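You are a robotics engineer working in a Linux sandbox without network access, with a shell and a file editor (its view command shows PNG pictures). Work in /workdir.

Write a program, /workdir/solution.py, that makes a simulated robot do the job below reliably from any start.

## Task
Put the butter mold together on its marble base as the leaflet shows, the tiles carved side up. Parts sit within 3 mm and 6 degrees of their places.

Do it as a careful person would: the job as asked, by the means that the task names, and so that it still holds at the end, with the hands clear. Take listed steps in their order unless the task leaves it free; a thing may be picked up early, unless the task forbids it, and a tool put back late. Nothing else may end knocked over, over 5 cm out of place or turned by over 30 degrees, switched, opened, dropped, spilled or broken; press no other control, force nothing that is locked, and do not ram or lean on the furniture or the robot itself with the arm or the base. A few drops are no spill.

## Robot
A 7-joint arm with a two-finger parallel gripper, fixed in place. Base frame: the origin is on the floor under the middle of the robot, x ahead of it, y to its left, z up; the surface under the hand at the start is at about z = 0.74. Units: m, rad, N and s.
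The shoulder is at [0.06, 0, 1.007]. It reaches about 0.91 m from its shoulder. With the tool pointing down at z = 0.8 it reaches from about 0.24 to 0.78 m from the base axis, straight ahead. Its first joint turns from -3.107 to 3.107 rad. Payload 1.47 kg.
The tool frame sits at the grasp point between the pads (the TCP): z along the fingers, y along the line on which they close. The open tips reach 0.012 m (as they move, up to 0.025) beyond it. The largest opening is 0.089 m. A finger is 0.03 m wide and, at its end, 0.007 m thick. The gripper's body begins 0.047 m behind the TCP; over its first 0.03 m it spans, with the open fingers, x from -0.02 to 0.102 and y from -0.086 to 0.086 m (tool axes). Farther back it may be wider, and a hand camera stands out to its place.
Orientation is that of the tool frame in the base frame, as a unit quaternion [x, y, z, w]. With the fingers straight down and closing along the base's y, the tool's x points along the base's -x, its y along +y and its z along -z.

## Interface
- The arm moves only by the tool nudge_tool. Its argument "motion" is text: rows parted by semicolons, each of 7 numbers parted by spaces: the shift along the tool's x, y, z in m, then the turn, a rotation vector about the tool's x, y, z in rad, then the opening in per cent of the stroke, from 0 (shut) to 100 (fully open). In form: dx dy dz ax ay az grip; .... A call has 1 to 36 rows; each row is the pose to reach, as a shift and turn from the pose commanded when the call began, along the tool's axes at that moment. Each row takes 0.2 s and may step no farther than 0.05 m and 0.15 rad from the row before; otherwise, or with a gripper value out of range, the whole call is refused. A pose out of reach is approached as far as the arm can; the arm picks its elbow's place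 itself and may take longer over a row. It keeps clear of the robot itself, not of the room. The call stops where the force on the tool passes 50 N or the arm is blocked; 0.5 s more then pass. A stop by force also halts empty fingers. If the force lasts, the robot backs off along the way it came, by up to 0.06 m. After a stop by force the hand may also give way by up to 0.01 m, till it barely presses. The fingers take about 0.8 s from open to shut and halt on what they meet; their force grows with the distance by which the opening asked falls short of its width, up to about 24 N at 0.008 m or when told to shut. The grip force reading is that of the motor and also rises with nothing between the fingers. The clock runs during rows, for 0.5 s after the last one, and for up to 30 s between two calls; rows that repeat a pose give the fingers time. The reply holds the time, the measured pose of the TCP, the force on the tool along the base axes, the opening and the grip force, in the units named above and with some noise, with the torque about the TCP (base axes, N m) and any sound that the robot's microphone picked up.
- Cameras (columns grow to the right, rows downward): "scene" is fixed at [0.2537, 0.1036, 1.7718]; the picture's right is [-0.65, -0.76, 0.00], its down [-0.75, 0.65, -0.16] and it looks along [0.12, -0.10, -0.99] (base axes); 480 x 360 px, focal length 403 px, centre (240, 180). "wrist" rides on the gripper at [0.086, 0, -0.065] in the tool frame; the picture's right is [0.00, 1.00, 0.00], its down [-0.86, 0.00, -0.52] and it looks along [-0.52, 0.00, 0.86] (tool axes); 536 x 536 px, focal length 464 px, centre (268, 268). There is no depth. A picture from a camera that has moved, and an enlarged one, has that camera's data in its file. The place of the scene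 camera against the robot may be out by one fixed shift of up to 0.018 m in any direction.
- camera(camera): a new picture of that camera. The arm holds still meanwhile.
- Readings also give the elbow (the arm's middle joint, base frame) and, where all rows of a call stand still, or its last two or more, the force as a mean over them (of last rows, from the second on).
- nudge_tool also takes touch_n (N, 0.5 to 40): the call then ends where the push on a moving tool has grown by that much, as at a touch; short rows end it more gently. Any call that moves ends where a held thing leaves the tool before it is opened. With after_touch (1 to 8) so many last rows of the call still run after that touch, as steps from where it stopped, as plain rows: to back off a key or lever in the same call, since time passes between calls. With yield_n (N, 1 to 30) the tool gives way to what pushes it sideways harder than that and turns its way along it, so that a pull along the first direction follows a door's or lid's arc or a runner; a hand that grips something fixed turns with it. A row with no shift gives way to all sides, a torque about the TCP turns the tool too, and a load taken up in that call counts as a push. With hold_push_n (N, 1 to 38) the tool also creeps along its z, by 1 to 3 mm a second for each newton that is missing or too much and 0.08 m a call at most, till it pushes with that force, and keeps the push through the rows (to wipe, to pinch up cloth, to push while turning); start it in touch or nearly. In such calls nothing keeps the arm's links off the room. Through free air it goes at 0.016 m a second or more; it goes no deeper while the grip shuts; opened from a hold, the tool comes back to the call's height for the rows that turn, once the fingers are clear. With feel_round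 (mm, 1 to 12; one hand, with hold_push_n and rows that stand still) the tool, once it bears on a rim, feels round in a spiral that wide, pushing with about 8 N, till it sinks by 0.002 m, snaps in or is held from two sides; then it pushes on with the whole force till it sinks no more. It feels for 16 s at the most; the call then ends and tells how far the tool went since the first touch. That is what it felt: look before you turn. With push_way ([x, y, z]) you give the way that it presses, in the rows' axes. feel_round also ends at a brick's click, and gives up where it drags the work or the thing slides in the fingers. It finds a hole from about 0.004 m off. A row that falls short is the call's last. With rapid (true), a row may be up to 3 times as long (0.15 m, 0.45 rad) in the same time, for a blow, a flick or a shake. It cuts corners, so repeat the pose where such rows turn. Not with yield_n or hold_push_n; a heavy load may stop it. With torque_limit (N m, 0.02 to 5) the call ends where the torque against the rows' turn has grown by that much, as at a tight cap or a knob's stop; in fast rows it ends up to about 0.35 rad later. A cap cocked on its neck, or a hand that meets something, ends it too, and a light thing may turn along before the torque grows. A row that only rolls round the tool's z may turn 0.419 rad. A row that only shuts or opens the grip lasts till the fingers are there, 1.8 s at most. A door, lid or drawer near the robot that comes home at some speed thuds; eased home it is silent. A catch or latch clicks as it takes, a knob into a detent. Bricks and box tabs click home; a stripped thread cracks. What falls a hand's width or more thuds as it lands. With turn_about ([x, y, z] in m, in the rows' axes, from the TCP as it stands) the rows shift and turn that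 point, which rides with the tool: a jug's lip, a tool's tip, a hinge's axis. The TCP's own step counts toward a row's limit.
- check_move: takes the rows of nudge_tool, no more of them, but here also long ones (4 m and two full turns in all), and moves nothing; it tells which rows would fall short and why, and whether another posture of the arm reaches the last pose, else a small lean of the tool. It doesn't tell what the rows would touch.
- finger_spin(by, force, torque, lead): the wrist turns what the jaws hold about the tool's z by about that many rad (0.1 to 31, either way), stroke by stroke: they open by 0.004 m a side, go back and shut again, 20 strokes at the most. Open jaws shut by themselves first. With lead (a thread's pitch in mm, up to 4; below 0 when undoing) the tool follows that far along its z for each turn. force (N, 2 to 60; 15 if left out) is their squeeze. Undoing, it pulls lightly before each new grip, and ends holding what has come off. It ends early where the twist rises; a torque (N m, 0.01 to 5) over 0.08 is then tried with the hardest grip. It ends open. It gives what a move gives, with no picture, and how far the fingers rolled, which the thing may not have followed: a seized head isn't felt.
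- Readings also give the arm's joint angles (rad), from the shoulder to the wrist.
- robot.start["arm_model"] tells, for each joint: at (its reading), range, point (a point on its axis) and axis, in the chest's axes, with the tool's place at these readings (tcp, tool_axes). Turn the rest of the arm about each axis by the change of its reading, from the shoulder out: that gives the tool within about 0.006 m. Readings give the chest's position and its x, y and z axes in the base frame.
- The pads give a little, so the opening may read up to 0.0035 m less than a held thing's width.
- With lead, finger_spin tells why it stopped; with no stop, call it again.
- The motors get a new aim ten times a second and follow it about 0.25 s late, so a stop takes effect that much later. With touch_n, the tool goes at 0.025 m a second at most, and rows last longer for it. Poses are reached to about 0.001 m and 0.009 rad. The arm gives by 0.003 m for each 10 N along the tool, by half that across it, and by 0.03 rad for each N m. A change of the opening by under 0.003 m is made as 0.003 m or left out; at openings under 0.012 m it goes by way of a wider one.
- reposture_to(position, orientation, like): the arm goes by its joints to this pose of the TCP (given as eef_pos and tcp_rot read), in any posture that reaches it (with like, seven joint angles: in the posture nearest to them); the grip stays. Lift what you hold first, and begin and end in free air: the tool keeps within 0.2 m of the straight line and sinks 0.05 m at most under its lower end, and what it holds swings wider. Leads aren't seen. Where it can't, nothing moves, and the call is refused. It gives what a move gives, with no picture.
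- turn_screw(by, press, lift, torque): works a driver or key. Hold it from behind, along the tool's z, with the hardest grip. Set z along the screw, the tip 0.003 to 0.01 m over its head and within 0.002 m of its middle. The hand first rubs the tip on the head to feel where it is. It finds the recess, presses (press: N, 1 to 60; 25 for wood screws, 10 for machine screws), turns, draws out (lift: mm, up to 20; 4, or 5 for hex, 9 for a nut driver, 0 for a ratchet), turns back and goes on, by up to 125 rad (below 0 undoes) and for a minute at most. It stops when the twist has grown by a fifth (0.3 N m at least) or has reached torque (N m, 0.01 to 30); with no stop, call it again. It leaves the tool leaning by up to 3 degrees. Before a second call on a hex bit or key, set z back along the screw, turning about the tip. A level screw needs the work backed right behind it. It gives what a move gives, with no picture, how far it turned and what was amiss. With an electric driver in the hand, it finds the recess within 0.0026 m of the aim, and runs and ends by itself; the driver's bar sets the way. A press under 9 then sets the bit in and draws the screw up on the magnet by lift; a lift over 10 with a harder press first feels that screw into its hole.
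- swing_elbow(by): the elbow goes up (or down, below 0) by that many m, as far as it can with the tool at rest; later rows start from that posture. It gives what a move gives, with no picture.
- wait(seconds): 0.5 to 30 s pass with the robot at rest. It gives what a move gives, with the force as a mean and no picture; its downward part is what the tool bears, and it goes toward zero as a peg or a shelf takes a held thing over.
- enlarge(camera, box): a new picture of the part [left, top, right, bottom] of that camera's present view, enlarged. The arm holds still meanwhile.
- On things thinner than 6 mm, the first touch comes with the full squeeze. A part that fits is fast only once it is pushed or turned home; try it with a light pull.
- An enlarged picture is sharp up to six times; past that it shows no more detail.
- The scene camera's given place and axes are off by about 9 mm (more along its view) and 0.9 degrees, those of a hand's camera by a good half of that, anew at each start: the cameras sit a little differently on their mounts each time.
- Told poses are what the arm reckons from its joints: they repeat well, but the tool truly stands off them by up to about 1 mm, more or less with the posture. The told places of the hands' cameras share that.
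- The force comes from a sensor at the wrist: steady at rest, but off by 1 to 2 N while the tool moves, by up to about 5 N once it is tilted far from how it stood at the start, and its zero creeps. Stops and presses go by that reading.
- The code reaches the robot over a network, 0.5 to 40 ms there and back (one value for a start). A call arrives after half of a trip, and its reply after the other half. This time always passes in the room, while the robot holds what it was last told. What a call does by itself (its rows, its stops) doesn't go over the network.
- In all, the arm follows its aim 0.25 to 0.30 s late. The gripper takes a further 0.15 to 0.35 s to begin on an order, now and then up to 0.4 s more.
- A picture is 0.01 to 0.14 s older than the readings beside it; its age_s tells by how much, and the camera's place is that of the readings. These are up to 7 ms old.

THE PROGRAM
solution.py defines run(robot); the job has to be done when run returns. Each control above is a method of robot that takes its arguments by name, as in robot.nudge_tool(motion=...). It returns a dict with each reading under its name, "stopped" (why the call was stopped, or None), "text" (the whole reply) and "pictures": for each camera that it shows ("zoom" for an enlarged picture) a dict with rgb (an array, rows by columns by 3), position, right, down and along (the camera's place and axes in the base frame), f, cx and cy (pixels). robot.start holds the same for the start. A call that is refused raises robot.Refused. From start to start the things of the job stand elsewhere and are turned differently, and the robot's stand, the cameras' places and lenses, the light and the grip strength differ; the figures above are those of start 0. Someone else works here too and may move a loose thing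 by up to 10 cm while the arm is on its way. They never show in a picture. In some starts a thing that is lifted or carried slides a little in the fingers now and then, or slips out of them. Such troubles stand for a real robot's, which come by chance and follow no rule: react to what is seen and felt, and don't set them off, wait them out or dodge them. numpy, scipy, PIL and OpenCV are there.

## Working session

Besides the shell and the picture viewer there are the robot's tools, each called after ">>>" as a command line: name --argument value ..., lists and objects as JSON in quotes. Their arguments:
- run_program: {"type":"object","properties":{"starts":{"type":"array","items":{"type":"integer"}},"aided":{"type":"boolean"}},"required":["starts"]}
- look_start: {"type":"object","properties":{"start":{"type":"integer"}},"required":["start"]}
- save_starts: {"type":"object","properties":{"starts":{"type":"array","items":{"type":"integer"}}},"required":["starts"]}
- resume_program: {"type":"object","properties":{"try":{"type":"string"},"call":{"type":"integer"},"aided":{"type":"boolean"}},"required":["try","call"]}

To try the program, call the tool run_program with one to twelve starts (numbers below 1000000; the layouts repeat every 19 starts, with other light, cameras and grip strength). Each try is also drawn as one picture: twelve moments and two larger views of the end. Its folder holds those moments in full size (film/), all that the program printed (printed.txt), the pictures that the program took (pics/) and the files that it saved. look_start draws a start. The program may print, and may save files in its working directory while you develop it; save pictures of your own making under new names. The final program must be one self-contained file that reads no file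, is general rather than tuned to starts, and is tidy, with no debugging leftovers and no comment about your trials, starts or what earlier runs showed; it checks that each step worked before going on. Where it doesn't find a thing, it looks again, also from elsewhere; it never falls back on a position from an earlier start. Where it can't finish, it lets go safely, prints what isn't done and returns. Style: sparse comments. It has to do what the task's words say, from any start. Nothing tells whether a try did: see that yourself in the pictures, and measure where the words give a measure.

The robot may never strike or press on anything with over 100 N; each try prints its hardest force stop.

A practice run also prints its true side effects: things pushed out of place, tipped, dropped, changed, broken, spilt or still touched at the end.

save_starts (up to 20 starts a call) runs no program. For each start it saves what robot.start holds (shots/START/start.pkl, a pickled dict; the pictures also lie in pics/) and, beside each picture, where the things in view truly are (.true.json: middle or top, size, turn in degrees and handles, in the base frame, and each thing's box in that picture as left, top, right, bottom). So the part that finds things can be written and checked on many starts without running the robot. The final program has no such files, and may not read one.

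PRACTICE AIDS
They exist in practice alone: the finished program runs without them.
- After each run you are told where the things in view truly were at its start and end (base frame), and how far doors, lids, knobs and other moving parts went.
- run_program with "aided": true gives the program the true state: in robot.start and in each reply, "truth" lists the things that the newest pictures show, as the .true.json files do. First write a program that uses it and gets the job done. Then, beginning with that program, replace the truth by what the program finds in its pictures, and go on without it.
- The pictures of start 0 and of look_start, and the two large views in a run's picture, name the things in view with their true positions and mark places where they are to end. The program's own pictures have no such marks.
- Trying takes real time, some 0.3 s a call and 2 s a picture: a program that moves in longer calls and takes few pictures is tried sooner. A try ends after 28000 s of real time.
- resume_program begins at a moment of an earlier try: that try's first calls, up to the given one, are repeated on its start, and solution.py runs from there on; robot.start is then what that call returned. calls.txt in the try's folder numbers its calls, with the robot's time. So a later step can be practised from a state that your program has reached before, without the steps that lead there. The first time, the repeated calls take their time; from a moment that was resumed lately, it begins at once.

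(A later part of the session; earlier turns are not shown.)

>>> run_program --starts '[152,153,154,155,156,157,158,159,160,161]'

```text
start 152: the program ran to its end; ended at 532 s after 269 calls; force stops 0; side effects: none; picture: runs/032_start152/film.png
truly, at the start (base frame, m): marble mold base middle [0.471, 0.005, 0.758], turned -94.0 degrees; carved tile middle [0.552, -0.173, 0.748], turned 75.0 degrees; carved tile middle [0.481, 0.208, 0.748], turned 116.0 degrees; carved tile middle [0.63, -0.015, 0.748], turned 13.0 degrees; grooved side middle [0.368, 0.326, 0.764], turned -80.0 degrees; grooved side middle [0.304, 0.261, 0.764], turned 84.0 degrees; end board middle [0.448, -0.19, 0.769], turned -112.0 degrees; end board middle [0.434, -0.227, 0.769], turned -112.0 degrees; thin divider middle [0.419, -0.264, 0.769], turned -112.0 degrees; thin divider middle [0.404, -0.301, 0.769], turned -112.0 degrees; pinned clamp middle [0.359, -0.06, 0.755], turned -175.0 degrees; pinned clamp middle [0.631, -0.238, 0.755], turned -146.0 degrees; triple presser middle [0.305, 0.037, 0.769], turned 95.0 degrees
truly, at the end (base frame, m): marble mold base middle [0.471, 0.005, 0.758], turned -94.0 degrees; grooved side middle [0.499, 0.003, 0.786], turned -93.0 degrees; grooved side middle [0.444, 0.006, 0.786], turned 87.0 degrees; end board middle [0.467, -0.067, 0.786], turned -94.0 degrees; end board middle [0.476, 0.077, 0.786], turned -94.0 degrees; thin divider middle [0.47, -0.019, 0.786], turned -93.0 degrees; thin divider middle [0.473, 0.028, 0.786], turned -94.0 degrees; pinned clamp middle [0.476, 0.094, 0.807], turned 87.0 degrees; pinned clamp middle [0.466, -0.084, 0.807], turned -94.0 degrees; triple presser middle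 [0.471, 0.005, 0.804], turned 87.0 degrees; leaflet middle [0.776, 0.037, 0.873], turned -92.0 degrees; slotted holder middle [0.412, -0.283, 0.748], turned -112.0 degrees
truly, parts that move: red mailer right front ear turns from 90 (shut) to 0 (open) degrees: -0 at the start, -0 to -0 on the way, -0 at the end; red mailer right outer wall turns from 90 (shut) to 0 (open) degrees: -0 at the start, -0 to -0 on the way, -0 at the end

start 153: the program ran to its end; ended at 460 s after 241 calls; force stops 0; side effects: none; picture: runs/032_start153/film.png
truly, at the start (base frame, m): marble mold base middle [0.327, 0.444, 0.758], turned -55.0 degrees; carved tile middle [0.186, 0.396, 0.748], turned -129.0 degrees; carved tile middle [0.169, 0.634, 0.748], turned 51.0 degrees; carved tile middle [0.261, 0.681, 0.748], turned 175.0 degrees; grooved side middle [0.446, 0.536, 0.764], turned -54.0 degrees; grooved side middle [0.046, 0.674, 0.764], turned 63.0 degrees; end board middle [0.49, 0.346, 0.769], turned -41.0 degrees; end board middle [0.52, 0.32, 0.769], turned -41.0 degrees; thin divider middle [0.551, 0.293, 0.769], turned -41.0 degrees; thin divider middle [0.581, 0.267, 0.769], turned -41.0 degrees; pinned clamp middle [0.69, 0.339, 0.755], turned 40.0 degrees; pinned clamp middle [0.265, 0.313, 0.755], turned -170.0 degrees; triple presser middle [0.553, 0.087, 0.769], turned -101.0 degrees
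truly, at the end (base frame, m): marble mold base middle [0.327, 0.444, 0.758], turned -55.0 degrees; grooved side middle [0.35, 0.459, 0.786], turned -55.0 degrees; grooved side middle [0.305, 0.428, 0.786], turned 125.0 degrees; end board middle [0.286, 0.503, 0.786], turned -55.0 degrees; end board middle [0.369, 0.385, 0.786], turned -55.0 degrees; thin divider middle [0.314, 0.463, 0.786], turned -55.0 degrees; thin divider middle [0.341, 0.425, 0.786], turned -55.0 degrees; pinned clamp middle [0.379, 0.371, 0.807], turned -55.0 degrees; pinned clamp middle [0.276, 0.516, 0.807], turned 125.0 degrees; triple presser middle [0.328, 0.444, 0.804], turned -55.0 degrees; leaflet middle [0.694, 0.561, 0.873], turned -43.0 degrees; slotted holder middle [0.567, 0.279, 0.748], turned -41.0 degrees
truly, parts that move: red mailer right inner wall turns from 90 (shut) to 0 (open) degrees: 0 at the start, 0 to 0 on the way, 0 at the end

start 154: the program ran to its end; ended at 472 s after 228 calls; force stops 0; side effects: none; picture: runs/032_start154/film.png
truly, at the start (base frame, m): marble mold base middle [0.354, 0.524, 0.758], turned -139.0 degrees; carved tile middle [0.56, 0.407, 0.748], turned -129.0 degrees; carved tile middle [0.128, 0.467, 0.748], turned -35.0 degrees; carved tile middle [0.202, 0.56, 0.748], turned 161.0 degrees; grooved side middle [0.249, 0.342, 0.764], turned 117.0 degrees; grooved side middle [0.159, 0.732, 0.764], turned -87.0 degrees; end board middle [0.493, 0.32, 0.769], turned -38.0 degrees; end board middle [0.525, 0.296, 0.769], turned -38.0 degrees; thin divider middle [0.556, 0.271, 0.769], turned -38.0 degrees; thin divider middle [0.588, 0.247, 0.769], turned -38.0 degrees; pinned clamp middle [0.709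, 0.301, 0.755], turned 74.0 degrees; pinned clamp middle [0.638, 0.132, 0.755], turned 69.0 degrees; triple presser middle [0.518, 0.116, 0.769], turned -18.0 degrees
truly, at the end (base frame, m): marble mold base middle [0.354, 0.524, 0.758], turned -139.0 degrees; grooved side middle [0.336, 0.546, 0.786], turned 41.0 degrees; grooved side middle [0.373, 0.504, 0.786], turned -139.0 degrees; end board middle [0.3, 0.477, 0.786], turned 41.0 degrees; end board middle [0.409, 0.573, 0.786], turned 41.0 degrees; thin divider middle [0.336, 0.509, 0.786], turned 41.0 degrees; thin divider middle [0.372, 0.541, 0.786], turned 41.0 degrees; pinned clamp middle [0.422, 0.584, 0.807], turned 41.0 degrees; pinned clamp middle [0.288, 0.466, 0.807], turned 41.0 degrees; triple presser middle [0.354, 0.526, 0.804], turned 41.0 degrees; leaflet middle [0.513, 0.713, 0.873], turned -46.0 degrees

start 155: the program ran to its end; ended at 486 s after 249 calls; force stops 0; side effects: none; picture: runs/032_start155/film.png
truly, at the start (base frame, m): marble mold base middle [0.368, 0.403, 0.758], turned -41.0 degrees; carved tile middle [0.464, 0.48, 0.748], turned 73.0 degrees; carved tile middle [0.323, 0.68, 0.748], turned 53.0 degrees; carved tile middle [0.167, 0.385, 0.748], turned -56.0 degrees; grooved side middle [0.197, 0.608, 0.764], turned 70.0 degrees; grooved side middle [0.164, 0.458, 0.764], turned 138.0 degrees; end board middle [0.537, 0.268, 0.769], turned -48.0 degrees; end board middle [0.564, 0.238, 0.769], turned -48.0 degrees; thin divider middle [0.591, 0.209, 0.769], turned -48.0 degrees; thin divider middle [0.617, 0.179, 0.769], turned -48.0 degrees; pinned clamp middle [0.471, 0.077, 0.755], turned -138.0 degrees; pinned clamp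 middle [0.516, 0.147, 0.755], turned -106.0 degrees; triple presser middle [0.354, 0.239, 0.769], turned 138.0 degrees; slotted holder middle [0.604, 0.194, 0.748], turned -48.0 degrees; leaflet middle [0.683, 0.521, 0.873], turned -40.0 degrees
truly, at the end (base frame, m): marble mold base middle [0.368, 0.403, 0.758], turned -41.0 degrees; grooved side middle [0.386, 0.424, 0.786], turned -41.0 degrees; grooved side middle [0.35, 0.382, 0.786], turned 139.0 degrees; end board middle [0.313, 0.451, 0.786], turned -41.0 degrees; end board middle [0.423, 0.355, 0.786], turned -41.0 degrees; thin divider middle [0.386, 0.388, 0.786], turned -41.0 degrees; thin divider middle [0.35, 0.418, 0.786], turned -41.0 degrees; pinned clamp middle [0.301, 0.461, 0.807], turned 139.0 degrees; pinned clamp middle [0.435, 0.344, 0.807], turned -41.0 degrees; triple presser middle [0.369, 0.403, 0.804], turned 139.0 degrees; leaflet middle [0.683, 0.521, 0.873], turned -40.0 degrees; slotted holder middle [0.603, 0.194, 0.748], turned -48.0 degrees
truly, parts that move: red mailer right inner wall turns from 90 (shut) to 0 (open) degrees: 0 at the start, 0 to 0 on the way, 0 at the end; red mailer right wall top turns from 90 (shut) to 0 (open) degrees: 0 at the start, 0 to 0 on the way, 0 at the end

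start 156: the program ran to its end; ended at 576 s after 274 calls; force stops 0; side effects: none; picture: runs/032_start156/film.png
truly, at the start (base frame, m): marble mold base middle [0.373, -0.017, 0.758], turned -85.0 degrees; carved tile middle [0.235, 0.102, 0.748], turned -53.0 degrees; carved tile middle [0.267, 0.005, 0.748], turned -91.0 degrees; carved tile middle [0.538, 0.099, 0.748], turned 107.0 degrees; grooved side middle [0.548, 0.335, 0.764], turned 37.0 degrees; grooved side middle [0.33, 0.24, 0.764], turned -175.0 degrees; end board middle [0.45, -0.18, 0.769], turned -90.0 degrees; end board middle [0.45, -0.22, 0.769], turned -90.0 degrees; thin divider middle [0.45, -0.26, 0.769], turned -90.0 degrees; thin divider middle [0.45, -0.3, 0.769], turned -90.0 degrees; pinned clamp middle [0.548, -0.082, 0.755], turned 9.0 degrees; pinned clamp middle [0.549, -0.392, 0.755], turned -162.0 degrees; triple presser middle [0.323, -0.289, 0.769], turned 139.0 degrees; leaflet middle [0.745, -0.072, 0.873], turned -98.0 degrees
truly, at the end (base frame, m): marble mold base middle [0.373, -0.017, 0.758], turned -85.0 degrees; grooved side middle [0.401, -0.015, 0.786], turned -85.0 degrees; grooved side middle [0.346, -0.019, 0.786], turned 95.0 degrees; end board middle [0.368, 0.056, 0.786], turned -85.0 degrees; end board middle [0.38, -0.089, 0.786], turned -85.0 degrees; thin divider middle [0.372, 0.007, 0.786], turned -85.0 degrees; thin divider middle [0.375, -0.04, 0.786], turned -85.0 degrees; pinned clamp middle [0.366, 0.072, 0.807], turned -85.0 degrees; pinned clamp middle [0.381, -0.106, 0.807], turned 95.0 degrees; triple presser middle [0.374, -0.017, 0.804], turned 95.0 degrees; leaflet middle [0.745, -0.072, 0.873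], turned -98.0 degrees; slotted holder middle [0.452, -0.278, 0.748], turned -86.0 degrees
truly, parts that move: red mailer right inner wall turns from 90 (shut) to 0 (open) degrees: 0 at the start, 0 to 0 on the way, 0 at the end; red mailer right wall top turns from 90 (shut) to 0 (open) degrees: 0 at the start, 0 to 0 on the way, 0 at the end; red mailer right lid wing turns from 90 (shut) to 0 (open) degrees: 0 at the start, 0 to 0 on the way, 0 at the end

start 157: the program ran to its end; ended at 463 s after 238 calls; force stops 0; side effects: none; picture: runs/032_start157/film.png
truly, at the start (base frame, m): marble mold base middle [0.501, 0.106, 0.758], turned -19.0 degrees; carved tile middle [0.312, 0.194, 0.748], turned 3.0 degrees; carved tile middle [0.663, 0.286, 0.748], turned 33.0 degrees; carved tile middle [0.543, 0.282, 0.748], turned 150.0 degrees; grooved side middle [0.467, 0.399, 0.764], turned -74.0 degrees; grooved side middle [0.35, 0.397, 0.764], turned -88.0 degrees; end board middle [0.513, -0.057, 0.769], turned -88.0 degrees; end board middle [0.515, -0.097, 0.769], turned -88.0 degrees; thin divider middle [0.516, -0.137, 0.769], turned -88.0 degrees; thin divider middle [0.517, -0.177, 0.769], turned -88.0 degrees; pinned clamp middle [0.619, -0.154, 0.755], turned -121.0 degrees; pinned clamp middle [0.44, -0.069, 0.755], turned -6.0 degrees; triple presser middle [0.33, -0.047, 0.769], turned -177.0 degrees; slotted holder middle [0.517, -0.157, 0.748], turned -88.0 degrees; leaflet middle [0.784, 0.015, 0.873], turned -90.0 degrees
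truly, at the end (base frame, m): marble mold base middle [0.501, 0.106, 0.758], turned -19.0 degrees; grooved side middle [0.51, 0.133, 0.786], turned -19.0 degrees; grooved side middle [0.492, 0.08, 0.786], turned 161.0 degrees; end board middle [0.432, 0.129, 0.786], turned -19.0 degrees; end board middle [0.57, 0.083, 0.786], turned 161.0 degrees; thin divider middle [0.523, 0.099, 0.786], turned 161.0 degrees; thin divider middle [0.479, 0.114, 0.786], turned -19.0 degrees; pinned clamp middle [0.585, 0.078, 0.807], turned -19.0 degrees; pinned clamp middle [0.417, 0.135, 0.807], turned -18.0 degrees; triple presser middle [0.502, 0.106, 0.804], turned 161.0 degrees; leaflet middle [0.784, 0.015, 0.873], turned -90.0 degrees; slotted holder middle [0.517, -0.157, 0.748], turned -88.0 degrees
truly, parts that move: red mailer right inner wall turns from 90 (shut) to 0 (open) degrees: 0 at the start, 0 to 0 on the way, 0 at the end; red mailer right back ear turns from 90 (shut) to 0 (open) degrees: 0 at the start, 0 to 0 on the way, 0 at the end

start 158: the program ran to its end; ended at 458 s after 237 calls; force stops 0; side effects: none; picture: runs/032_start158/film.png
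truly, at the start (base frame, m): marble mold base middle [0.432, -0.059, 0.758], turned -64.0 degrees; carved tile middle [0.625, 0.048, 0.748], turned 8.0 degrees; carved tile middle [0.537, 0.275, 0.748], turned 70.0 degrees; carved tile middle [0.559, 0.192, 0.748], turned -89.0 degrees; grooved side middle [0.41, 0.145, 0.764], turned -176.0 degrees; grooved side middle [0.375, 0.29, 0.764], turned 93.0 degrees; end board middle [0.538, -0.271, 0.769], turned -92.0 degrees; end board middle [0.537, -0.311, 0.769], turned -92.0 degrees; thin divider middle [0.535, -0.351, 0.769], turned -92.0 degrees; thin divider middle [0.534, -0.391, 0.769], turned -92.0 degrees; pinned clamp middle [0.348, -0.291, 0.755], turned 164.0 degrees; pinned clamp middle [0.59, -0.146, 0.755], turned 75.0 degrees; triple presser middle [0.36, -0.424, 0.769], turned 163.0 degrees; leaflet middle [0.793, -0.017, 0.873], turned -84.0 degrees; slotted holder middle [0.535, -0.371, 0.748], turned -92.0 degrees
truly, at the end (base frame, m): marble mold base middle [0.432, -0.059, 0.758], turned -64.0 degrees; grooved side middle [0.407, -0.071, 0.786], turned 116.0 degrees; grooved side middle [0.457, -0.047, 0.786], turned -64.0 degrees; end board middle [0.464, -0.124, 0.786], turned -64.0 degrees; end board middle [0.4, 0.006, 0.786], turned -64.0 degrees; thin divider middle [0.443, -0.08, 0.786], turned -64.0 degrees; thin divider middle [0.422, -0.038, 0.786], turned -64.0 degrees; pinned clamp middle [0.393, 0.021, 0.807], turned 116.0 degrees; pinned clamp middle [0.471, -0.139, 0.807], turned 116.0 degrees; triple presser middle [0.433, -0.059, 0.804], turned 116.0 degrees; leaflet middle [0.793, -0.017, 0.873], turned -84.0 degrees; slotted holder middle [0.535, -0.369, 0.748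], turned -92.0 degrees
truly, parts that move: red mailer right inner wall turns from 90 (shut) to 0 (open) degrees: 0 at the start, 0 to 0 on the way, 0 at the end; red mailer right back ear turns from 90 (shut) to 0 (open) degrees: 0 at the start, 0 to 0 on the way, 0 at the end; red mailer right outer wall turns from 90 (shut) to 0 (open) degrees: -0 at the start, -0 to -0 on the way, -0 at the end

start 159: the program ran to its end; ended at 341 s after 162 calls; force stops 0; side effects: none; picture: runs/032_start159/film.png
truly, at the start (base frame, m): marble mold base middle [0.488, 0.079, 0.758], turned 149.0 degrees; carved tile middle [0.48, 0.233, 0.748], turned 100.0 degrees; carved tile middle [0.573, 0.341, 0.748], turned 67.0 degrees; carved tile middle [0.644, 0.339, 0.748], turned -18.0 degrees; grooved side middle [0.365, 0.387, 0.764], turned -77.0 degrees; grooved side middle [0.292, 0.095, 0.764], turned -99.0 degrees; end board middle [0.593, -0.162, 0.769], turned -101.0 degrees; end board middle [0.585, -0.202, 0.769], turned -101.0 degrees; thin divider middle [0.577, -0.241, 0.769], turned -101.0 degrees; thin divider middle [0.569, -0.28, 0.769], turned -101.0 degrees; pinned clamp middle [0.33, -0.132, 0.755], turned 94.0 degrees; pinned clamp middle [0.38, -0.28, 0.755], turned 149.0 degrees; triple presser middle [0.458, -0.265, 0.769], turned 104.0 degrees
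truly, at the end (base frame, m): marble mold base middle [0.488, 0.079, 0.758], turned 149.0 degrees; carved tile middle [0.448, 0.103, 0.767], turned 59.0 degrees; carved tile middle [0.529, 0.055, 0.767], turned -31.0 degrees; carved tile middle [0.488, 0.079, 0.767], turned -31.0 degrees; grooved side middle [0.365, 0.387, 0.764], turned -77.0 degrees; grooved side middle [0.474, 0.055, 0.786], turned 149.0 degrees; end board middle [0.593, -0.162, 0.769], turned -101.0 degrees; end board middle [0.585, -0.202, 0.769], turned -101.0 degrees; thin divider middle [0.577, -0.241, 0.769], turned -101.0 degrees; thin divider middle [0.569, -0.28, 0.769], turned -101.0 degrees; pinned clamp middle [0.33, -0.132, 0.755], turned 94.0 degrees; pinned clamp middle [0.38, -0.28, 0.755], turned 149.0 degrees; triple presser middle [0.458, -0.265, 0.769], turned 104.0 degrees; leaflet middle [0.77, -0.013, 0.873], turned -85.0 degrees; slotted holder middle [0.573, -0.26, 0.748], turned -101.0 degrees
truly, parts that move: red mailer right inner wall turns from 90 (shut) to 0 (open) degrees: 0 at the start, 0 to 0 on the way, 0 at the end; red mailer right wall top turns from 90 (shut) to 0 (open) degrees: 0 at the start, 0 to 0 on the way, 0 at the end
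Not finished, because the next grooved side was not found. Still to be placed: 1 x grooved side, 2 x end board, 2 x thin divider, 2 x pinned clamp, 1 x triple presser.

start 160: the program ran to its end; ended at 528 s after 254 calls; force stops 0; side effects: none; picture: runs/032_start160/film.png
truly, at the start (base frame, m): marble mold base middle [0.47, -0.01, 0.758], turned -90.0 degrees; carved tile middle [0.576, 0.284, 0.748], turned -2.0 degrees; carved tile middle [0.583, 0.035, 0.748], turned -126.0 degrees; carved tile middle [0.596, -0.055, 0.748], turned -9.0 degrees; grooved side middle [0.431, 0.296, 0.764], turned 78.0 degrees; grooved side middle [0.338, 0.232, 0.764], turned -100.0 degrees; end board middle [0.484, -0.201, 0.769], turned -90.0 degrees; end board middle [0.484, -0.241, 0.769], turned -90.0 degrees; thin divider middle [0.484, -0.281, 0.769], turned -90.0 degrees; thin divider middle [0.485, -0.321, 0.769], turned -90.0 degrees; pinned clamp middle [0.331, -0.213, 0.755], turned 161.0 degrees; pinned clamp middle [0.598, -0.209, 0.755], turned -67.0 degrees; triple presser middle [0.337, -0.046, 0.769], turned 126.0 degrees; slotted holder middle [0.484, -0.301, 0.748], turned -90.0 degrees
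truly, at the end (base frame, m): marble mold base middle [0.47, -0.01, 0.758], turned -90.0 degrees; grooved side middle [0.497, -0.01, 0.786], turned -90.0 degrees; grooved side middle [0.442, -0.01, 0.786], turned 90.0 degrees; end board middle [0.47, 0.063, 0.786], turned -90.0 degrees; end board middle [0.47, -0.083, 0.786], turned -90.0 degrees; thin divider middle [0.47, 0.013, 0.786], turned -90.0 degrees; thin divider middle [0.47, -0.034, 0.786], turned -90.0 degrees; pinned clamp middle [0.47, 0.079, 0.807], turned 90.0 degrees; pinned clamp middle [0.47, -0.099, 0.807], turned -90.0 degrees; triple presser middle [0.471, -0.011, 0.804], turned 90.0 degrees; leaflet middle [0.752, 0.051, 0.873], turned -87.0 degrees; slotted holder middle [0.484, -0.3, 0.748], turned -90.0 degrees

start 161: the program ran to its end; ended at 482 s after 248 calls; force stops 0; side effects: none; picture: runs/032_start161/film.png
truly, at the start (base frame, m): marble mold base middle [0.478, 0.03, 0.758], turned -80.0 degrees; carved tile middle [0.228, 0.197, 0.748], turned 142.0 degrees; carved tile middle [0.541, 0.251, 0.748], turned 144.0 degrees; carved tile middle [0.327, 0.101, 0.748], turned -175.0 degrees; grooved side middle [0.375, 0.338, 0.764], turned 114.0 degrees; grooved side middle [0.284, 0.257, 0.764], turned 92.0 degrees; end board middle [0.488, -0.151, 0.769], turned -95.0 degrees; end board middle [0.485, -0.191, 0.769], turned -95.0 degrees; thin divider middle [0.481, -0.231, 0.769], turned -95.0 degrees; thin divider middle [0.477, -0.271, 0.769], turned -95.0 degrees; pinned clamp middle [0.55, -0.307, 0.755], turned -177.0 degrees; pinned clamp middle [0.268, -0.06, 0.755], turned -110.0 degrees; triple presser middle [0.361, -0.256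, 0.769], turned 78.0 degrees; slotted holder middle [0.479, -0.251, 0.748], turned -95.0 degrees
truly, at the end (base frame, m): marble mold base middle [0.478, 0.03, 0.758], turned -80.0 degrees; grooved side middle [0.505, 0.035, 0.786], turned -80.0 degrees; grooved side middle [0.451, 0.025, 0.786], turned 100.0 degrees; end board middle [0.491, -0.042, 0.786], turned -80.0 degrees; end board middle [0.466, 0.101, 0.786], turned -80.0 degrees; thin divider middle [0.482, 0.006, 0.786], turned -80.0 degrees; thin divider middle [0.474, 0.053, 0.786], turned -80.0 degrees; pinned clamp middle [0.493, -0.058, 0.807], turned 100.0 degrees; pinned clamp middle [0.463, 0.118, 0.807], turned -81.0 degrees; triple presser middle [0.479, 0.029, 0.804], turned 100.0 degrees; leaflet middle [0.726, 0.122, 0.873], turned -83.0 degrees; slotted holder middle [0.479, -0.25, 0.748], turned -95.0 degrees
```

View /workdir/runs/032_start159/film.png

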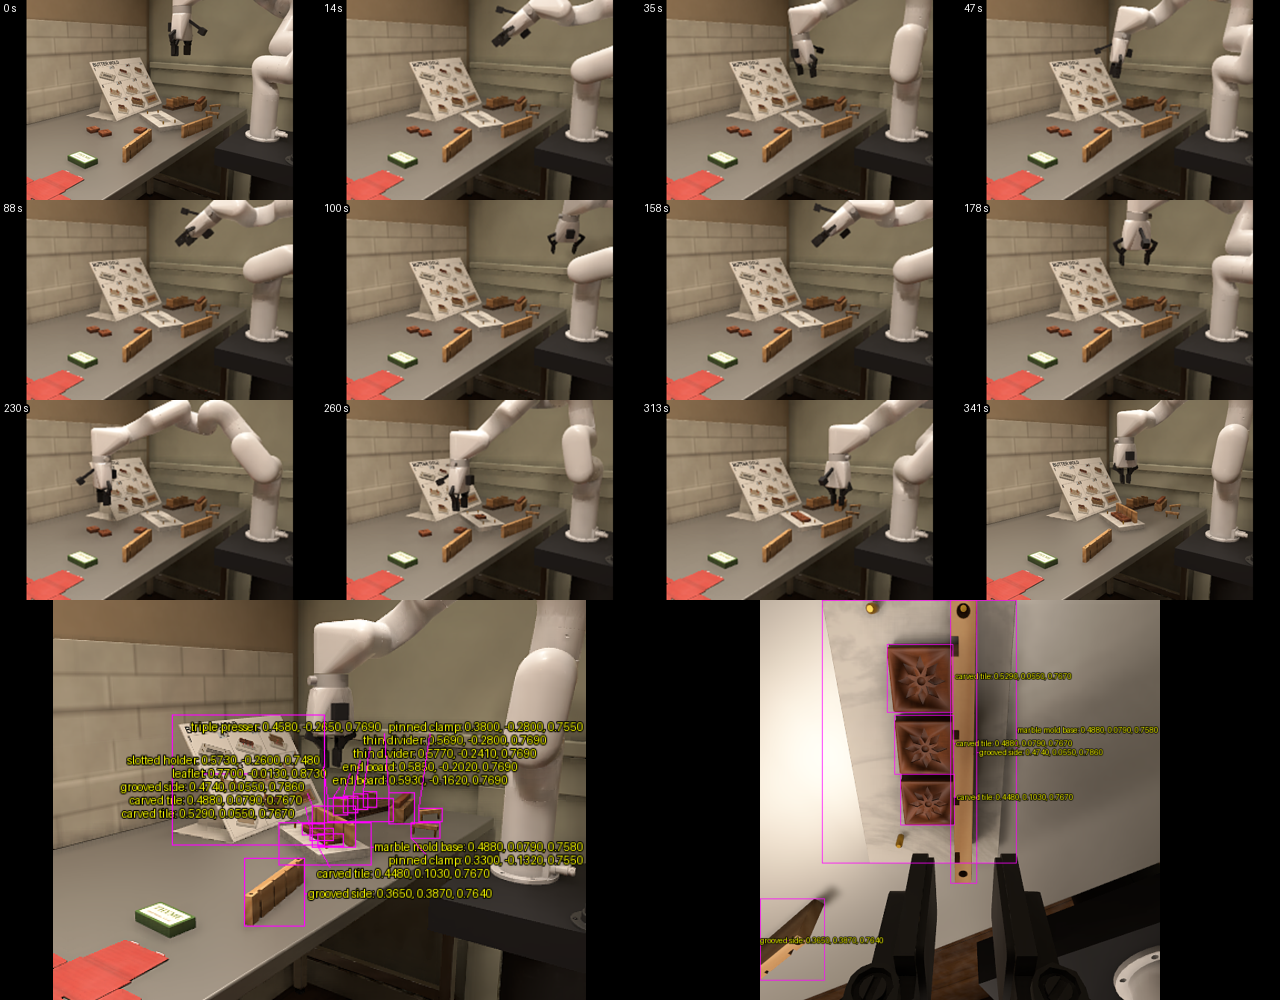

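```bash
cd /workdir && cp solution.py final_v8.py && ls runs/032_start159 runs/032_start159/pics | head -80; cat src/35_find.py
```

```text
runs/032_start159:
calls.txt
film
film.png
pics
printed.txt
solution.py

runs/032_start159/pics:
000_scene.json
000_scene.png
000_wrist.json
000_wrist.png
009_wrist.json
009_wrist.png
011_wrist.json
011_wrist.png
013_wrist.json
013_wrist.png
016_wrist.json
016_wrist.png
018_wrist.json
018_wrist.png
020_wrist.json
020_wrist.png
023_wrist.json
023_wrist.png
025_wrist.json
025_wrist.png
027_wrist.json
027_wrist.png
030_wrist.json
030_wrist.png
032_wrist.json
032_wrist.png
035_wrist.json
035_wrist.png
037_wrist.json
037_wrist.png
043_wrist.json
043_wrist.png
046_wrist.json
046_wrist.png
048_wrist.json
048_wrist.png
051_wrist.json
051_wrist.png
053_wrist.json
053_wrist.png
055_wrist.json
055_wrist.png
058_wrist.json
058_wrist.png
060_wrist.json
060_wrist.png
062_wrist.json
062_wrist.png
065_wrist.json
065_wrist.png
067_wrist.json
067_wrist.png
069_wrist.json
069_wrist.png
072_wrist.json
072_wrist.png
074_wrist.json
074_wrist.png
080_wrist.json
080_wrist.png
083_wrist.json
083_wrist.png
085_wrist.json
085_wrist.png
087_wrist.json
087_wrist.png
089_wrist.json
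089_wrist.png
091_wrist.json
091_wrist.png
094_wrist.json


# ---------------------------------------------------------------- finding things

CELL = 2 * MM


class Chart:
    """What the pictures show on one level, as seen from straight above."""

    def __init__(self, views, z, middle, half, hiding=()):
        self.corner, n = np.asarray(middle)[:2] - half, int(2 * half / CELL)
        self.edges, self.count = np.zeros((n, n), np.complex64), np.zeros((n, n), np.float32)
        self.wood, self.light = np.ones((n, n), np.float32), np.zeros((n, n), np.float32)
        for view in views:
            K = np.array([[view.f, 0, view.middle[0]], [0, view.f, view.middle[1]], [0, 0, 1]])
            H = K @ inv(view.T)[:3] @ [[CELL, 0, self.corner[0]], [0, CELL, self.corner[1]], [0, 0, z], [0, 0, 1]]
            blur = max(0.35 * CELL * view.f / max(view.T[2, 3] - z, 0.08) - 0.4, 0.1)
            layers = (cv2.GaussianBlur(view.image, (0, 0), blur), view.wood, view.mask(hiding))
            image, wood, seen = (cv2.warpPerspective(m, H, (n, n), flags=cv2.INTER_LINEAR | cv2.WARP_INVERSE_MAP)
                                 for m in layers)
            ahead = H[2, 0] * np.arange(n) + H[2, 1] * np.arange(n)[:, None] + H[2, 2] > 0.03
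            seen = (cv2.erode(seen, np.ones((5, 5), np.uint8)) > 0) & ahead
            self.edges += edge_field(image) * seen
            self.light += image.mean(2) * seen
            self.wood = np.where(seen, np.minimum(self.wood, wood), self.wood)
            self.count += seen
        self.edges /= np.maximum(self.count, 1)
        self.light /= np.maximum(self.count, 1)
        self.wood *= self.count > 0

    def rectangles(self, size, where, wanted, wooden=True):
        """The best places (x, y, yaw) for a rectangle whose middle lies in the mask."""
        cells = np.argwhere(where)[:, ::-1]
        if not len(cells):
            return []
        hx, hy = np.array(size) / CELL / 2
        u, v = (np.linspace(-0.85, 0.85, int(np.clip(h / 1.5, 2, 10))) * h for h in (hx, hy))
        rings = [np.array([(a, b) for a in p for b in q]) for p, q in (
            (u, (-hy, hy)), ((-hx, hx), v), (u, (-0.4 * hy, 0.4 * hy)),
            (u, (-hy - 2.5, hy + 2.5)), ((-hx - 2.5, hx + 2.5), v))]
        share = min(hx, hy) / (hx + hy) * 0.6 + 0.2
        n, best, yaws = len(self.wood), np.full(len(cells), -9.0), np.zeros(len(cells))
        edges, wood = self.edges.ravel(), self.wood.ravel()
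        for yaw in np.linspace(0, np.pi, int(np.clip(3 * max(hx, hy), 36, 120)), endpoint=False):
            offsets = [np.round(ring @ rot(Z * yaw)[:2, :2].T).astype(int) @ (1, n) for ring in rings]
            spots = [np.clip((cells @ (1, n))[:, None] + offset, 0, n * n - 1) for offset in offsets]
            along, across = ((edges[s].mean(1) * np.exp(-2j * yaw)).real for s in spots[:2])
            score = share * across - (1 - share) * along if hx >= hy else (1 - share) * across - share * along
            if wooden:
                inside, beside, beyond = (wood[s].mean(1) for s in spots[2:])
                score += inside - 0.25 * (beside + beyond)
            yaws, best = np.where(score > best, yaw, yaws), np.maximum(score, best)
        found = []
        while len(found) < wanted and best.max() > (0.75 if wooden else 0.12):
            i = best.argmax()
            found.append((*(self.corner + cells[i] * CELL), yaws[i]))
            best[np.linalg.norm(cells - cells[i], axis=1) < max(0.6 * max(hx, hy), 6)] = -9
        return found

    def border(self, angles, inside, where):
        """The nearest long straight edge around the given points: its length, outward normal and offset."""
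        cells = np.argwhere((np.abs(self.edges) > 0.08) & where)
        points, edges, lines = cells[:, ::-1] * CELL + self.corner, self.edges[tuple(cells.T)], []
        for angle in angles:
            normal = np.array([np.cos(angle), np.sin(angle), 0])
            start = (inside @ normal).max()
            weight = np.minimum(np.abs(edges), 0.25) * 2 * CELL * (np.cos(np.angle(edges) - 2 * angle) > 0.85)
            counts = np.histogram(points @ normal[:2] - start, 300, (0, 300 * CELL), weights=weight)[0]
            lines.append((np.convolve(counts, (0.5, 1, 0.5), "same"), normal, start + (np.arange(300) + 0.5) * CELL))
        lengths, normal, offsets = max(lines, key=lambda line: line[0].max())
        i = np.argmax(lengths >= 0.6 * lengths.max())
        i += lengths[i:i + 3].argmax()
        return lengths[i], normal, offsets[i]


def seen_in(body, views, most=5):
    """The pictures that show most of a body."""
    corners = apply(body.T, box_corners(np.array([[body.shape.lo, body.shape.hi]]))[0])
    worth = np.array([v.shows(corners).mean() ** 2 / np.linalg.norm(v.T[:3, 3] - body.centre) ** 0.5
                      * (v.shows(corners).mean() > 0.3) for v in views])
    return [views[i] for i in np.argsort(-worth)[:most] if worth[i] > 0]


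def woodiness(body, views, blockers=()):
    """How much of the body's picture is wood, and how much of its near surroundings."""
    inner, outer = [np.zeros(0)], [np.zeros(0)]
    for view in views:
        points, uv, normal = view.outline([body], blockers)
        eye, bare = apply(inv(body.T), view.T[:3, 3]), view.mask(blockers)
        step = (np.linalg.norm(points - view.T[:3, 3], axis=1, keepdims=True) / view.f
                * (normal @ view.T[:3, :2].T))
        for sign in (-1, 1):
            covered = body.shape.hides(eye, eye + 2 * (apply(inv(body.T), points + 3 * sign * step) - eye))
            inner.append(sample(view.wood, uv + 3 * sign * normal)[covered])
            outer.append(sample(view.wood * bare, uv + 3 * sign * normal)[~covered])
    return [w.mean() if len(w) else 0.5 for w in map(np.concatenate, (inner, outer))]


def settle(body, views, blockers=(), slack=0.004, loose=False):
    """Fits a body to the pictures, at its height and tilt unless loose; returns it and how well it fits."""
    arm = max(body.shape.hi[0], 0.03)
    tilt, height = (0.15, 0.006) if loose else (0.006, 0.001)
    reach = [slack, slack, 0, 0, 0, min(slack / arm, 0.25)] if slack else None
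    fit = Fit([body], views, pose(body.centre), [0.01, 0.01, height, tilt, tilt, 0.15], blockers, reach,
              (6.0, 4.0) * loose + SPREADS)
    body = moved([body], fit.D)[0]
    inner, outer = woodiness(body, views, blockers)
    return body, (fit.support - 1.5 * max(0.85 - inner, 0) - 0.2 * outer) * min(fit.count / 60, 1)


def roughness(tile, view, sign, blockers):
    """How strongly the middle of a tile's upper or lower face is patterned; None where it cannot be seen."""
    u = np.linspace(-0.014, 0.014, 36)
    points = apply(tile.T, [(x, y, 0.008 + sign * 0.008) for x in u for y in u])
    seen = view.shows(points, blockers)
    if seen.mean() < 0.4 or sign * unit(view.T[:3, 3] - tile.centre) @ tile.T[:3, 2] < 0.25:
        return None
    patch = np.log(sample(view.image, view.project(points))[:, 0] + 15).reshape(len(u), -1)
    detail = cv2.GaussianBlur(patch, (0, 0), 0.6) - cv2.GaussianBlur(patch, (0, 0), 2.5)
    return np.percentile(np.abs(detail).ravel()[seen], 92)


def carved_side_out(tile, views, blockers):
    """The tile's pose with its z pointing out of the carved face."""
    for view, sign in product(views, (1, -1)):
        pattern = roughness(tile, view, sign, blockers)
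        if pattern is not None:
            return tile.T if (pattern > 0.055) == (sign > 0) else tile.T @ spun("tile", X)
    return tile.T


def find_base(views, table):
    best, top = (0.0, None), table + SLAB_TOP * MM
    for view in views:
        axis = view.T[:3, 2]
        chart = Chart([view], top, view.T[:3, 3] + axis * (top - view.T[2, 3]) / axis[2], 0.36)
        around = cv2.morphologyEx(cv2.medianBlur(chart.light, 5), cv2.MORPH_CLOSE, np.ones((35, 35), np.uint8))
        sunken = (chart.light < 0.92 * around) & (chart.light > 0.3 * around) & (chart.wood < 0.5)
        where = cv2.erode(sunken.astype(np.uint8), np.ones((11, 11), np.uint8))
        for x, y, yaw in chart.rectangles((0.136, 0.042), where, 3, wooden=False):
            base = Body("base", upright(x, y, table, yaw))
            fit = Fit([base], [view], shifted(base.T, Z * SLAB_TOP * MM), [0.02, 0.02, 0.01, 0.015, 0.015, 0.1],
                      reach=[0.008, 0.008, 0, 0, 0, 0.06])
            T = fit.D @ base.T
            if fit.support * min(fit.count / 450, 1) > best[0]:
                best = fit.support * min(fit.count / 450, 1), Body("base", upright(T[0, 3], T[1, 3], table, heading(T)))
    return best[1] if best[0] > 0.55 else None


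def find_holder(views, table, middle, half, known, least=0.4):
    chart = Chart(views, table + 0.016, middle, half, known)
    where = cv2.erode((cv2.blur(chart.wood, (25, 25)) > 0.55).astype(np.uint8), np.ones((3, 3), np.uint8))
    options = []
    for (x, y, yaw), turn in product(chart.rectangles((0.24, 0.08), where & (chart.count >= 2), 4), (0, np.pi)):
        holder = Body("holder", upright(x, y, table, yaw + turn))
        chosen = seen_in(holder, views)
        holder.T = search([holder], chosen, holder.T, [0.09, 0.008, 0, 0, 0, 0.06], known) @ holder.T
        options.append(settle(holder, seen_in(holder, views), known))
    holder, quality = max(options, key=lambda r: r[1], default=(None, 0))
    return holder if quality > least else None


def in_slot(board, holder):
    return bool(np.all(np.abs(apply(inv(holder.T), board.centre) - (0.04, 0, 0.029)) < (0.065, 0.04, 0.004)))


def overlap(a, b):
    """Whether two bodies would reach into one another."""
    return any(q.shape.encloses(apply(inv(q.T) @ p.T, p.shape.inner_points(2.4 * MM))).any()
               for p, q in ((a, b), (b, a)))


def footing(body, others, table):
    """1 if the body could rest as it is on the table and the others, 0.5 if it merely touches them, else 0."""
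    points = np.r_[apply(body.T, body.shape.points), body.corners.reshape(-1, 3)]
    gaps = points[:, 2] - table
    for other in others:
        local = apply(inv(other.T), points)[:, None]
        outside = np.maximum(np.maximum(other.shape.boxes[:, 0] - local, local - other.shape.boxes[:, 1]), 0)
        gaps = np.minimum(gaps, np.linalg.norm(outside, axis=2).min(1))
    feet = (points[gaps < 0.003, :2] / MM).astype(np.float32)
    if not len(feet) or gaps.min() < -0.004:
        return 0
    return 1 if cv2.pointPolygonTest(cv2.convexHull(feet), tuple(body.centre[:2] / MM), True) > -5 else 0.5


def find(kind, number, views, level, middle, half, known):
    """Candidates for parts of a kind that stand upright on a level, each with how well it fits."""
    shape = SHAPES[kind]
    top = shape.bulk[shape.bulk[:, 1, 2] > shape.hi[2] - MM]
    size = (top[:, 1].max(0) - top[:, 0].min(0))[:2]
    hiding = [b for b in known if b.kind not in ("holder", "base")]
    chart = Chart(views, level + shape.hi[2] - 0.5 * MM, middle, half, hiding)
    core, span = max(int(0.5 * size.min() / CELL), 1), int(size.min() / CELL) + 5
    where = cv2.erode((chart.wood > 0.5).astype(np.uint8), np.ones((core, core), np.uint8))
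    where &= cv2.dilate((np.abs(chart.edges) > 0.35).astype(np.uint8), np.ones((span, span), np.uint8))
    found = []
    for x, y, yaw in chart.rectangles(size, where & (chart.count >= min(2, len(views))), number + 4):
        options = [Body(kind, upright(x, y, level, yaw + turn)) for turn in ((0, np.pi) if kind == "side" else (0,))]
        chosen = seen_in(options[0], views)
        if chosen:
            found.append(max((settle(b, chosen, known) for b in options), key=lambda r: r[1]))
    return found


@lru_cache(None)
def attitudes(kind):
    """Rotations, some 7 mm apart at the part's ends, that cover all the ways in which it can look."""
    count, seen = int(np.ceil(np.pi / 2 * SHAPES[kind].hi[0] / 0.007)), {}
    count = max(count, 6)
    for yaw, pitch, roll in product(range(4 * count), range(-count, count + 1), range(24)):
        R = rot(Z * yaw * np.pi / 2 / count) @ rot(Y * pitch * np.pi / 2 / count) @ rot(X * roll * np.pi / 12)
        if abs(R[2, 0]) * SHAPES[kind].hi[0] < 0.036:
            seen.setdefault(min(tuple(np.round(R @ S[:3, :3] * 40 + 0.123).ravel()) for S in SYMMETRIES[kind]), R)
    return list(seen.values())


class Hull:
    """The space over the table that shows as wood in every picture and that the known bodies do not fill."""

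    VOXEL, PAD = 4 * MM, 30

    def __init__(self, views, floor, middle, half, known):
        self.views, self.known = views, known
        self.corner = np.r_[middle[:2] - half, floor.level - 0.5 * self.VOXEL]
        size = (int(2 * half / self.VOXEL),) * 2 + (33,)
        self.filled = np.zeros(np.add(size, 2 * self.PAD), bool)
        columns = np.indices(size[:2] + (1,)).reshape(3, -1).T
        columns = columns[floor.at(floor.off, self.points(columns)) < 0.04]
        woods = [cv2.dilate((cv2.blur(view.wood, (3, 3)) > 0.4).astype(np.uint8), disc(4)) for view in views]
        # For each pixel: 0 is no wood, 1 is out of sight, 2 is wood.
        states = [np.pad(np.where(v.mask([]), 2 * wood, 1), 1, constant_values=1) for v, wood in zip(views, woods)]
        for layer in range(size[2]):
            cells, votes = columns + (0, 0, layer), 0
            for view, state in zip(views, states):
                uv = np.clip(view.project(self.points(cells)) + 1.5, 0, view.size + 1).astype(int)
                state = state[uv[:, 1], uv[:, 0]]
                cells, votes = cells[state > 0], (votes + state // 2)[state > 0]
            cells = cells[votes >= 2]
            for body in known:
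                cells = cells[~body.shape.encloses(apply(inv(body.T), self.points(cells)))]
            self.filled[tuple(cells.T + self.PAD)] = True
        self.corner -= self.PAD * self.VOXEL
        self.edges = {view: self.strange_edges(view) for view in views}

    def points(self, cells):
        return cells * self.VOXEL + self.corner

    def strange_edges(self, view):
        """The picture's edges without those of the known bodies."""
        explained = np.zeros(view.image.shape[:2], np.uint8)
        for uv, normal in zip(*view.outline(self.known)[1:]):
            ends = np.round(uv + np.outer((-2.5, 2.5), (-normal[1], normal[0]))).astype(int)
            cv2.line(explained, *map(tuple, ends.tolist()), 1, 4)
        return direction_bins(edge_field(view.image) * (1 - explained) * view.mask([]), 3)

    def placements(self, kind):
        """For each lump and attitude, the origins with which the part fits in and has most edges nearby."""
        shape, labels, strides = SHAPES[kind], label(self.filled)[0], np.array(self.filled.strides)
        probes, rim = (np.random.default_rng(0).permutation(points)[:24]
                       for points in (shape.inner_points(3 * MM), shape.points))
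        edginess = np.zeros(self.filled.shape, np.float32)
        for lump in np.flatnonzero(np.bincount(labels[self.filled]) > 80):
            cells = np.argwhere(labels == lump)
            views = seen_in(Body(kind, pose(self.points(cells).mean(0))), self.views, most=4)
            strength = sum(sample(self.edges[v].max(0), v.project(self.points(cells))) / 255 for v in views)
            edginess[tuple(cells.T)] = strength / max(len(views), 2)
            for R in attitudes(kind):
                inner, outer = (np.round((points - probes[0]) @ R.T / self.VOXEL).astype(int) @ strides
                                for points in (probes, rim))
                index, misses = cells @ strides, 0
                for chunk in np.split(inner, (6, 12)):
                    misses = misses + (~self.filled.take(index[:, None] + chunk, mode="clip")).sum(1)
                    index, misses = index[misses < 3], misses[misses < 3]
                if len(index):
                    score = edginess.take(index[:, None] + outer, mode="clip").mean(1) - 0.02 * misses
                    best = np.transpose(np.unravel_index(index[np.argsort(-score)[:60]], self.filled.shape))
                    yield score.max(), R, self.points(best) - R @ probes[0], views

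    def find(self, kind):
        """Parts of a kind in any pose, each with how well it fits."""
        ranked = []
        for _, R, origins, views in sorted(self.placements(kind), key=lambda p: -p[0])[:1500]:
            body, score = Body(kind, pose(origins[0], R)), np.zeros(len(origins))
            for view in views:
                points, _, normal = view.outline([body])
                pick = slice(None, None, len(points) // 40 + 1)
                if len(points) >= 10:
                    uv = view.project(origins[:, None] + points[pick] - origins[0])
                    uv = np.clip(uv + 0.5, 0, view.size - 1).astype(int)
                    score += self.edges[view][direction_of(normal[pick]), uv[..., 1], uv[..., 0]].mean(1)
            ranked.append((score.max() / max(len(views), 2), Body(kind, pose(origins[score.argmax()], R))))
        ranked.sort(key=lambda r: -r[0])
        return [settle(body, seen_in(body, self.views), self.known, 0, True) for _, body in ranked[:40]]


class Floor:
    """The bare table around the base. Its near edge is open, a table's end may be at a wall, and whatever else
    is not bare may be something that stands up, like the leaflet."""

    def __init__(self, views, table, base, bodies):
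        chart = Chart(views, table, base.centre, 0.7, bodies)
        self.corner, self.level = chart.corner, table
        edges = np.hypot(*(cv2.GaussianBlur(m.copy(), (0, 0), 1.2) for m in (chart.edges.real, chart.edges.imag)))
        covered = np.zeros(edges.shape, np.uint8)
        for corners in (c for body in bodies for c in body.corners):
            cv2.fillConvexPoly(covered, cv2.convexHull(self.cells(corners)), 1)
        rough = (edges > 0.17) | (chart.wood > 0.5) | ((chart.count == 0) & (cv2.dilate(covered, disc(12)) == 0))
        plain = (~rough | (cv2.dilate(covered, disc(6)) > 0)).astype(np.uint8)
        labels = cv2.connectedComponents(cv2.morphologyEx(plain, cv2.MORPH_OPEN, disc(6)))[1]
        bare = np.isin(labels, labels[covered > 0]) & (labels > 0)

        inside = np.array([b.centre for b in bodies])
        places = np.indices(bare.shape)[::-1].transpose(1, 2, 0) * CELL + self.corner
        _, front, edge = chart.border(bearing(base.centre) + np.radians(np.arange(120, 240, 0.5)), inside, True)
        ends = [chart.border(np.arctan2(front[1], front[0]) + np.radians(turn + np.linspace(-1, 1, 5)),
                             inside, places @ front[:2] < edge) for turn in (90, -90)]
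        self.walls = [(normal, offset) for length, normal, offset in ends if length > 0.25]
        self.front = front, edge
        self.off = np.max([places @ normal[:2] - offset for normal, offset in self.walls + [self.front]], 0)
        taken = (~bare & (self.off < -0.012)).astype(np.uint8)
        _, labels, stats, _ = cv2.connectedComponentsWithStats(taken)
        taken &= (stats[labels, cv2.CC_STAT_AREA] > 100) & np.isin(labels, labels[cv2.dilate(covered, disc(22)) == 0])
        self.free = (taken == 0) & (self.off < -0.005)
        outside, inside = (cv2.distanceTransform(m, cv2.DIST_L2, 5) for m in (taken, 1 - taken))
        self.depth = (outside - inside) * CELL

    def cells(self, points):
        return np.round((points[..., :2] - self.corner) / CELL).astype(np.int32)

    def at(self, chart, points):
        cells = np.clip(self.cells(points), 0, len(chart) - 1)
        return chart[cells[..., 1], cells[..., 0]]
```

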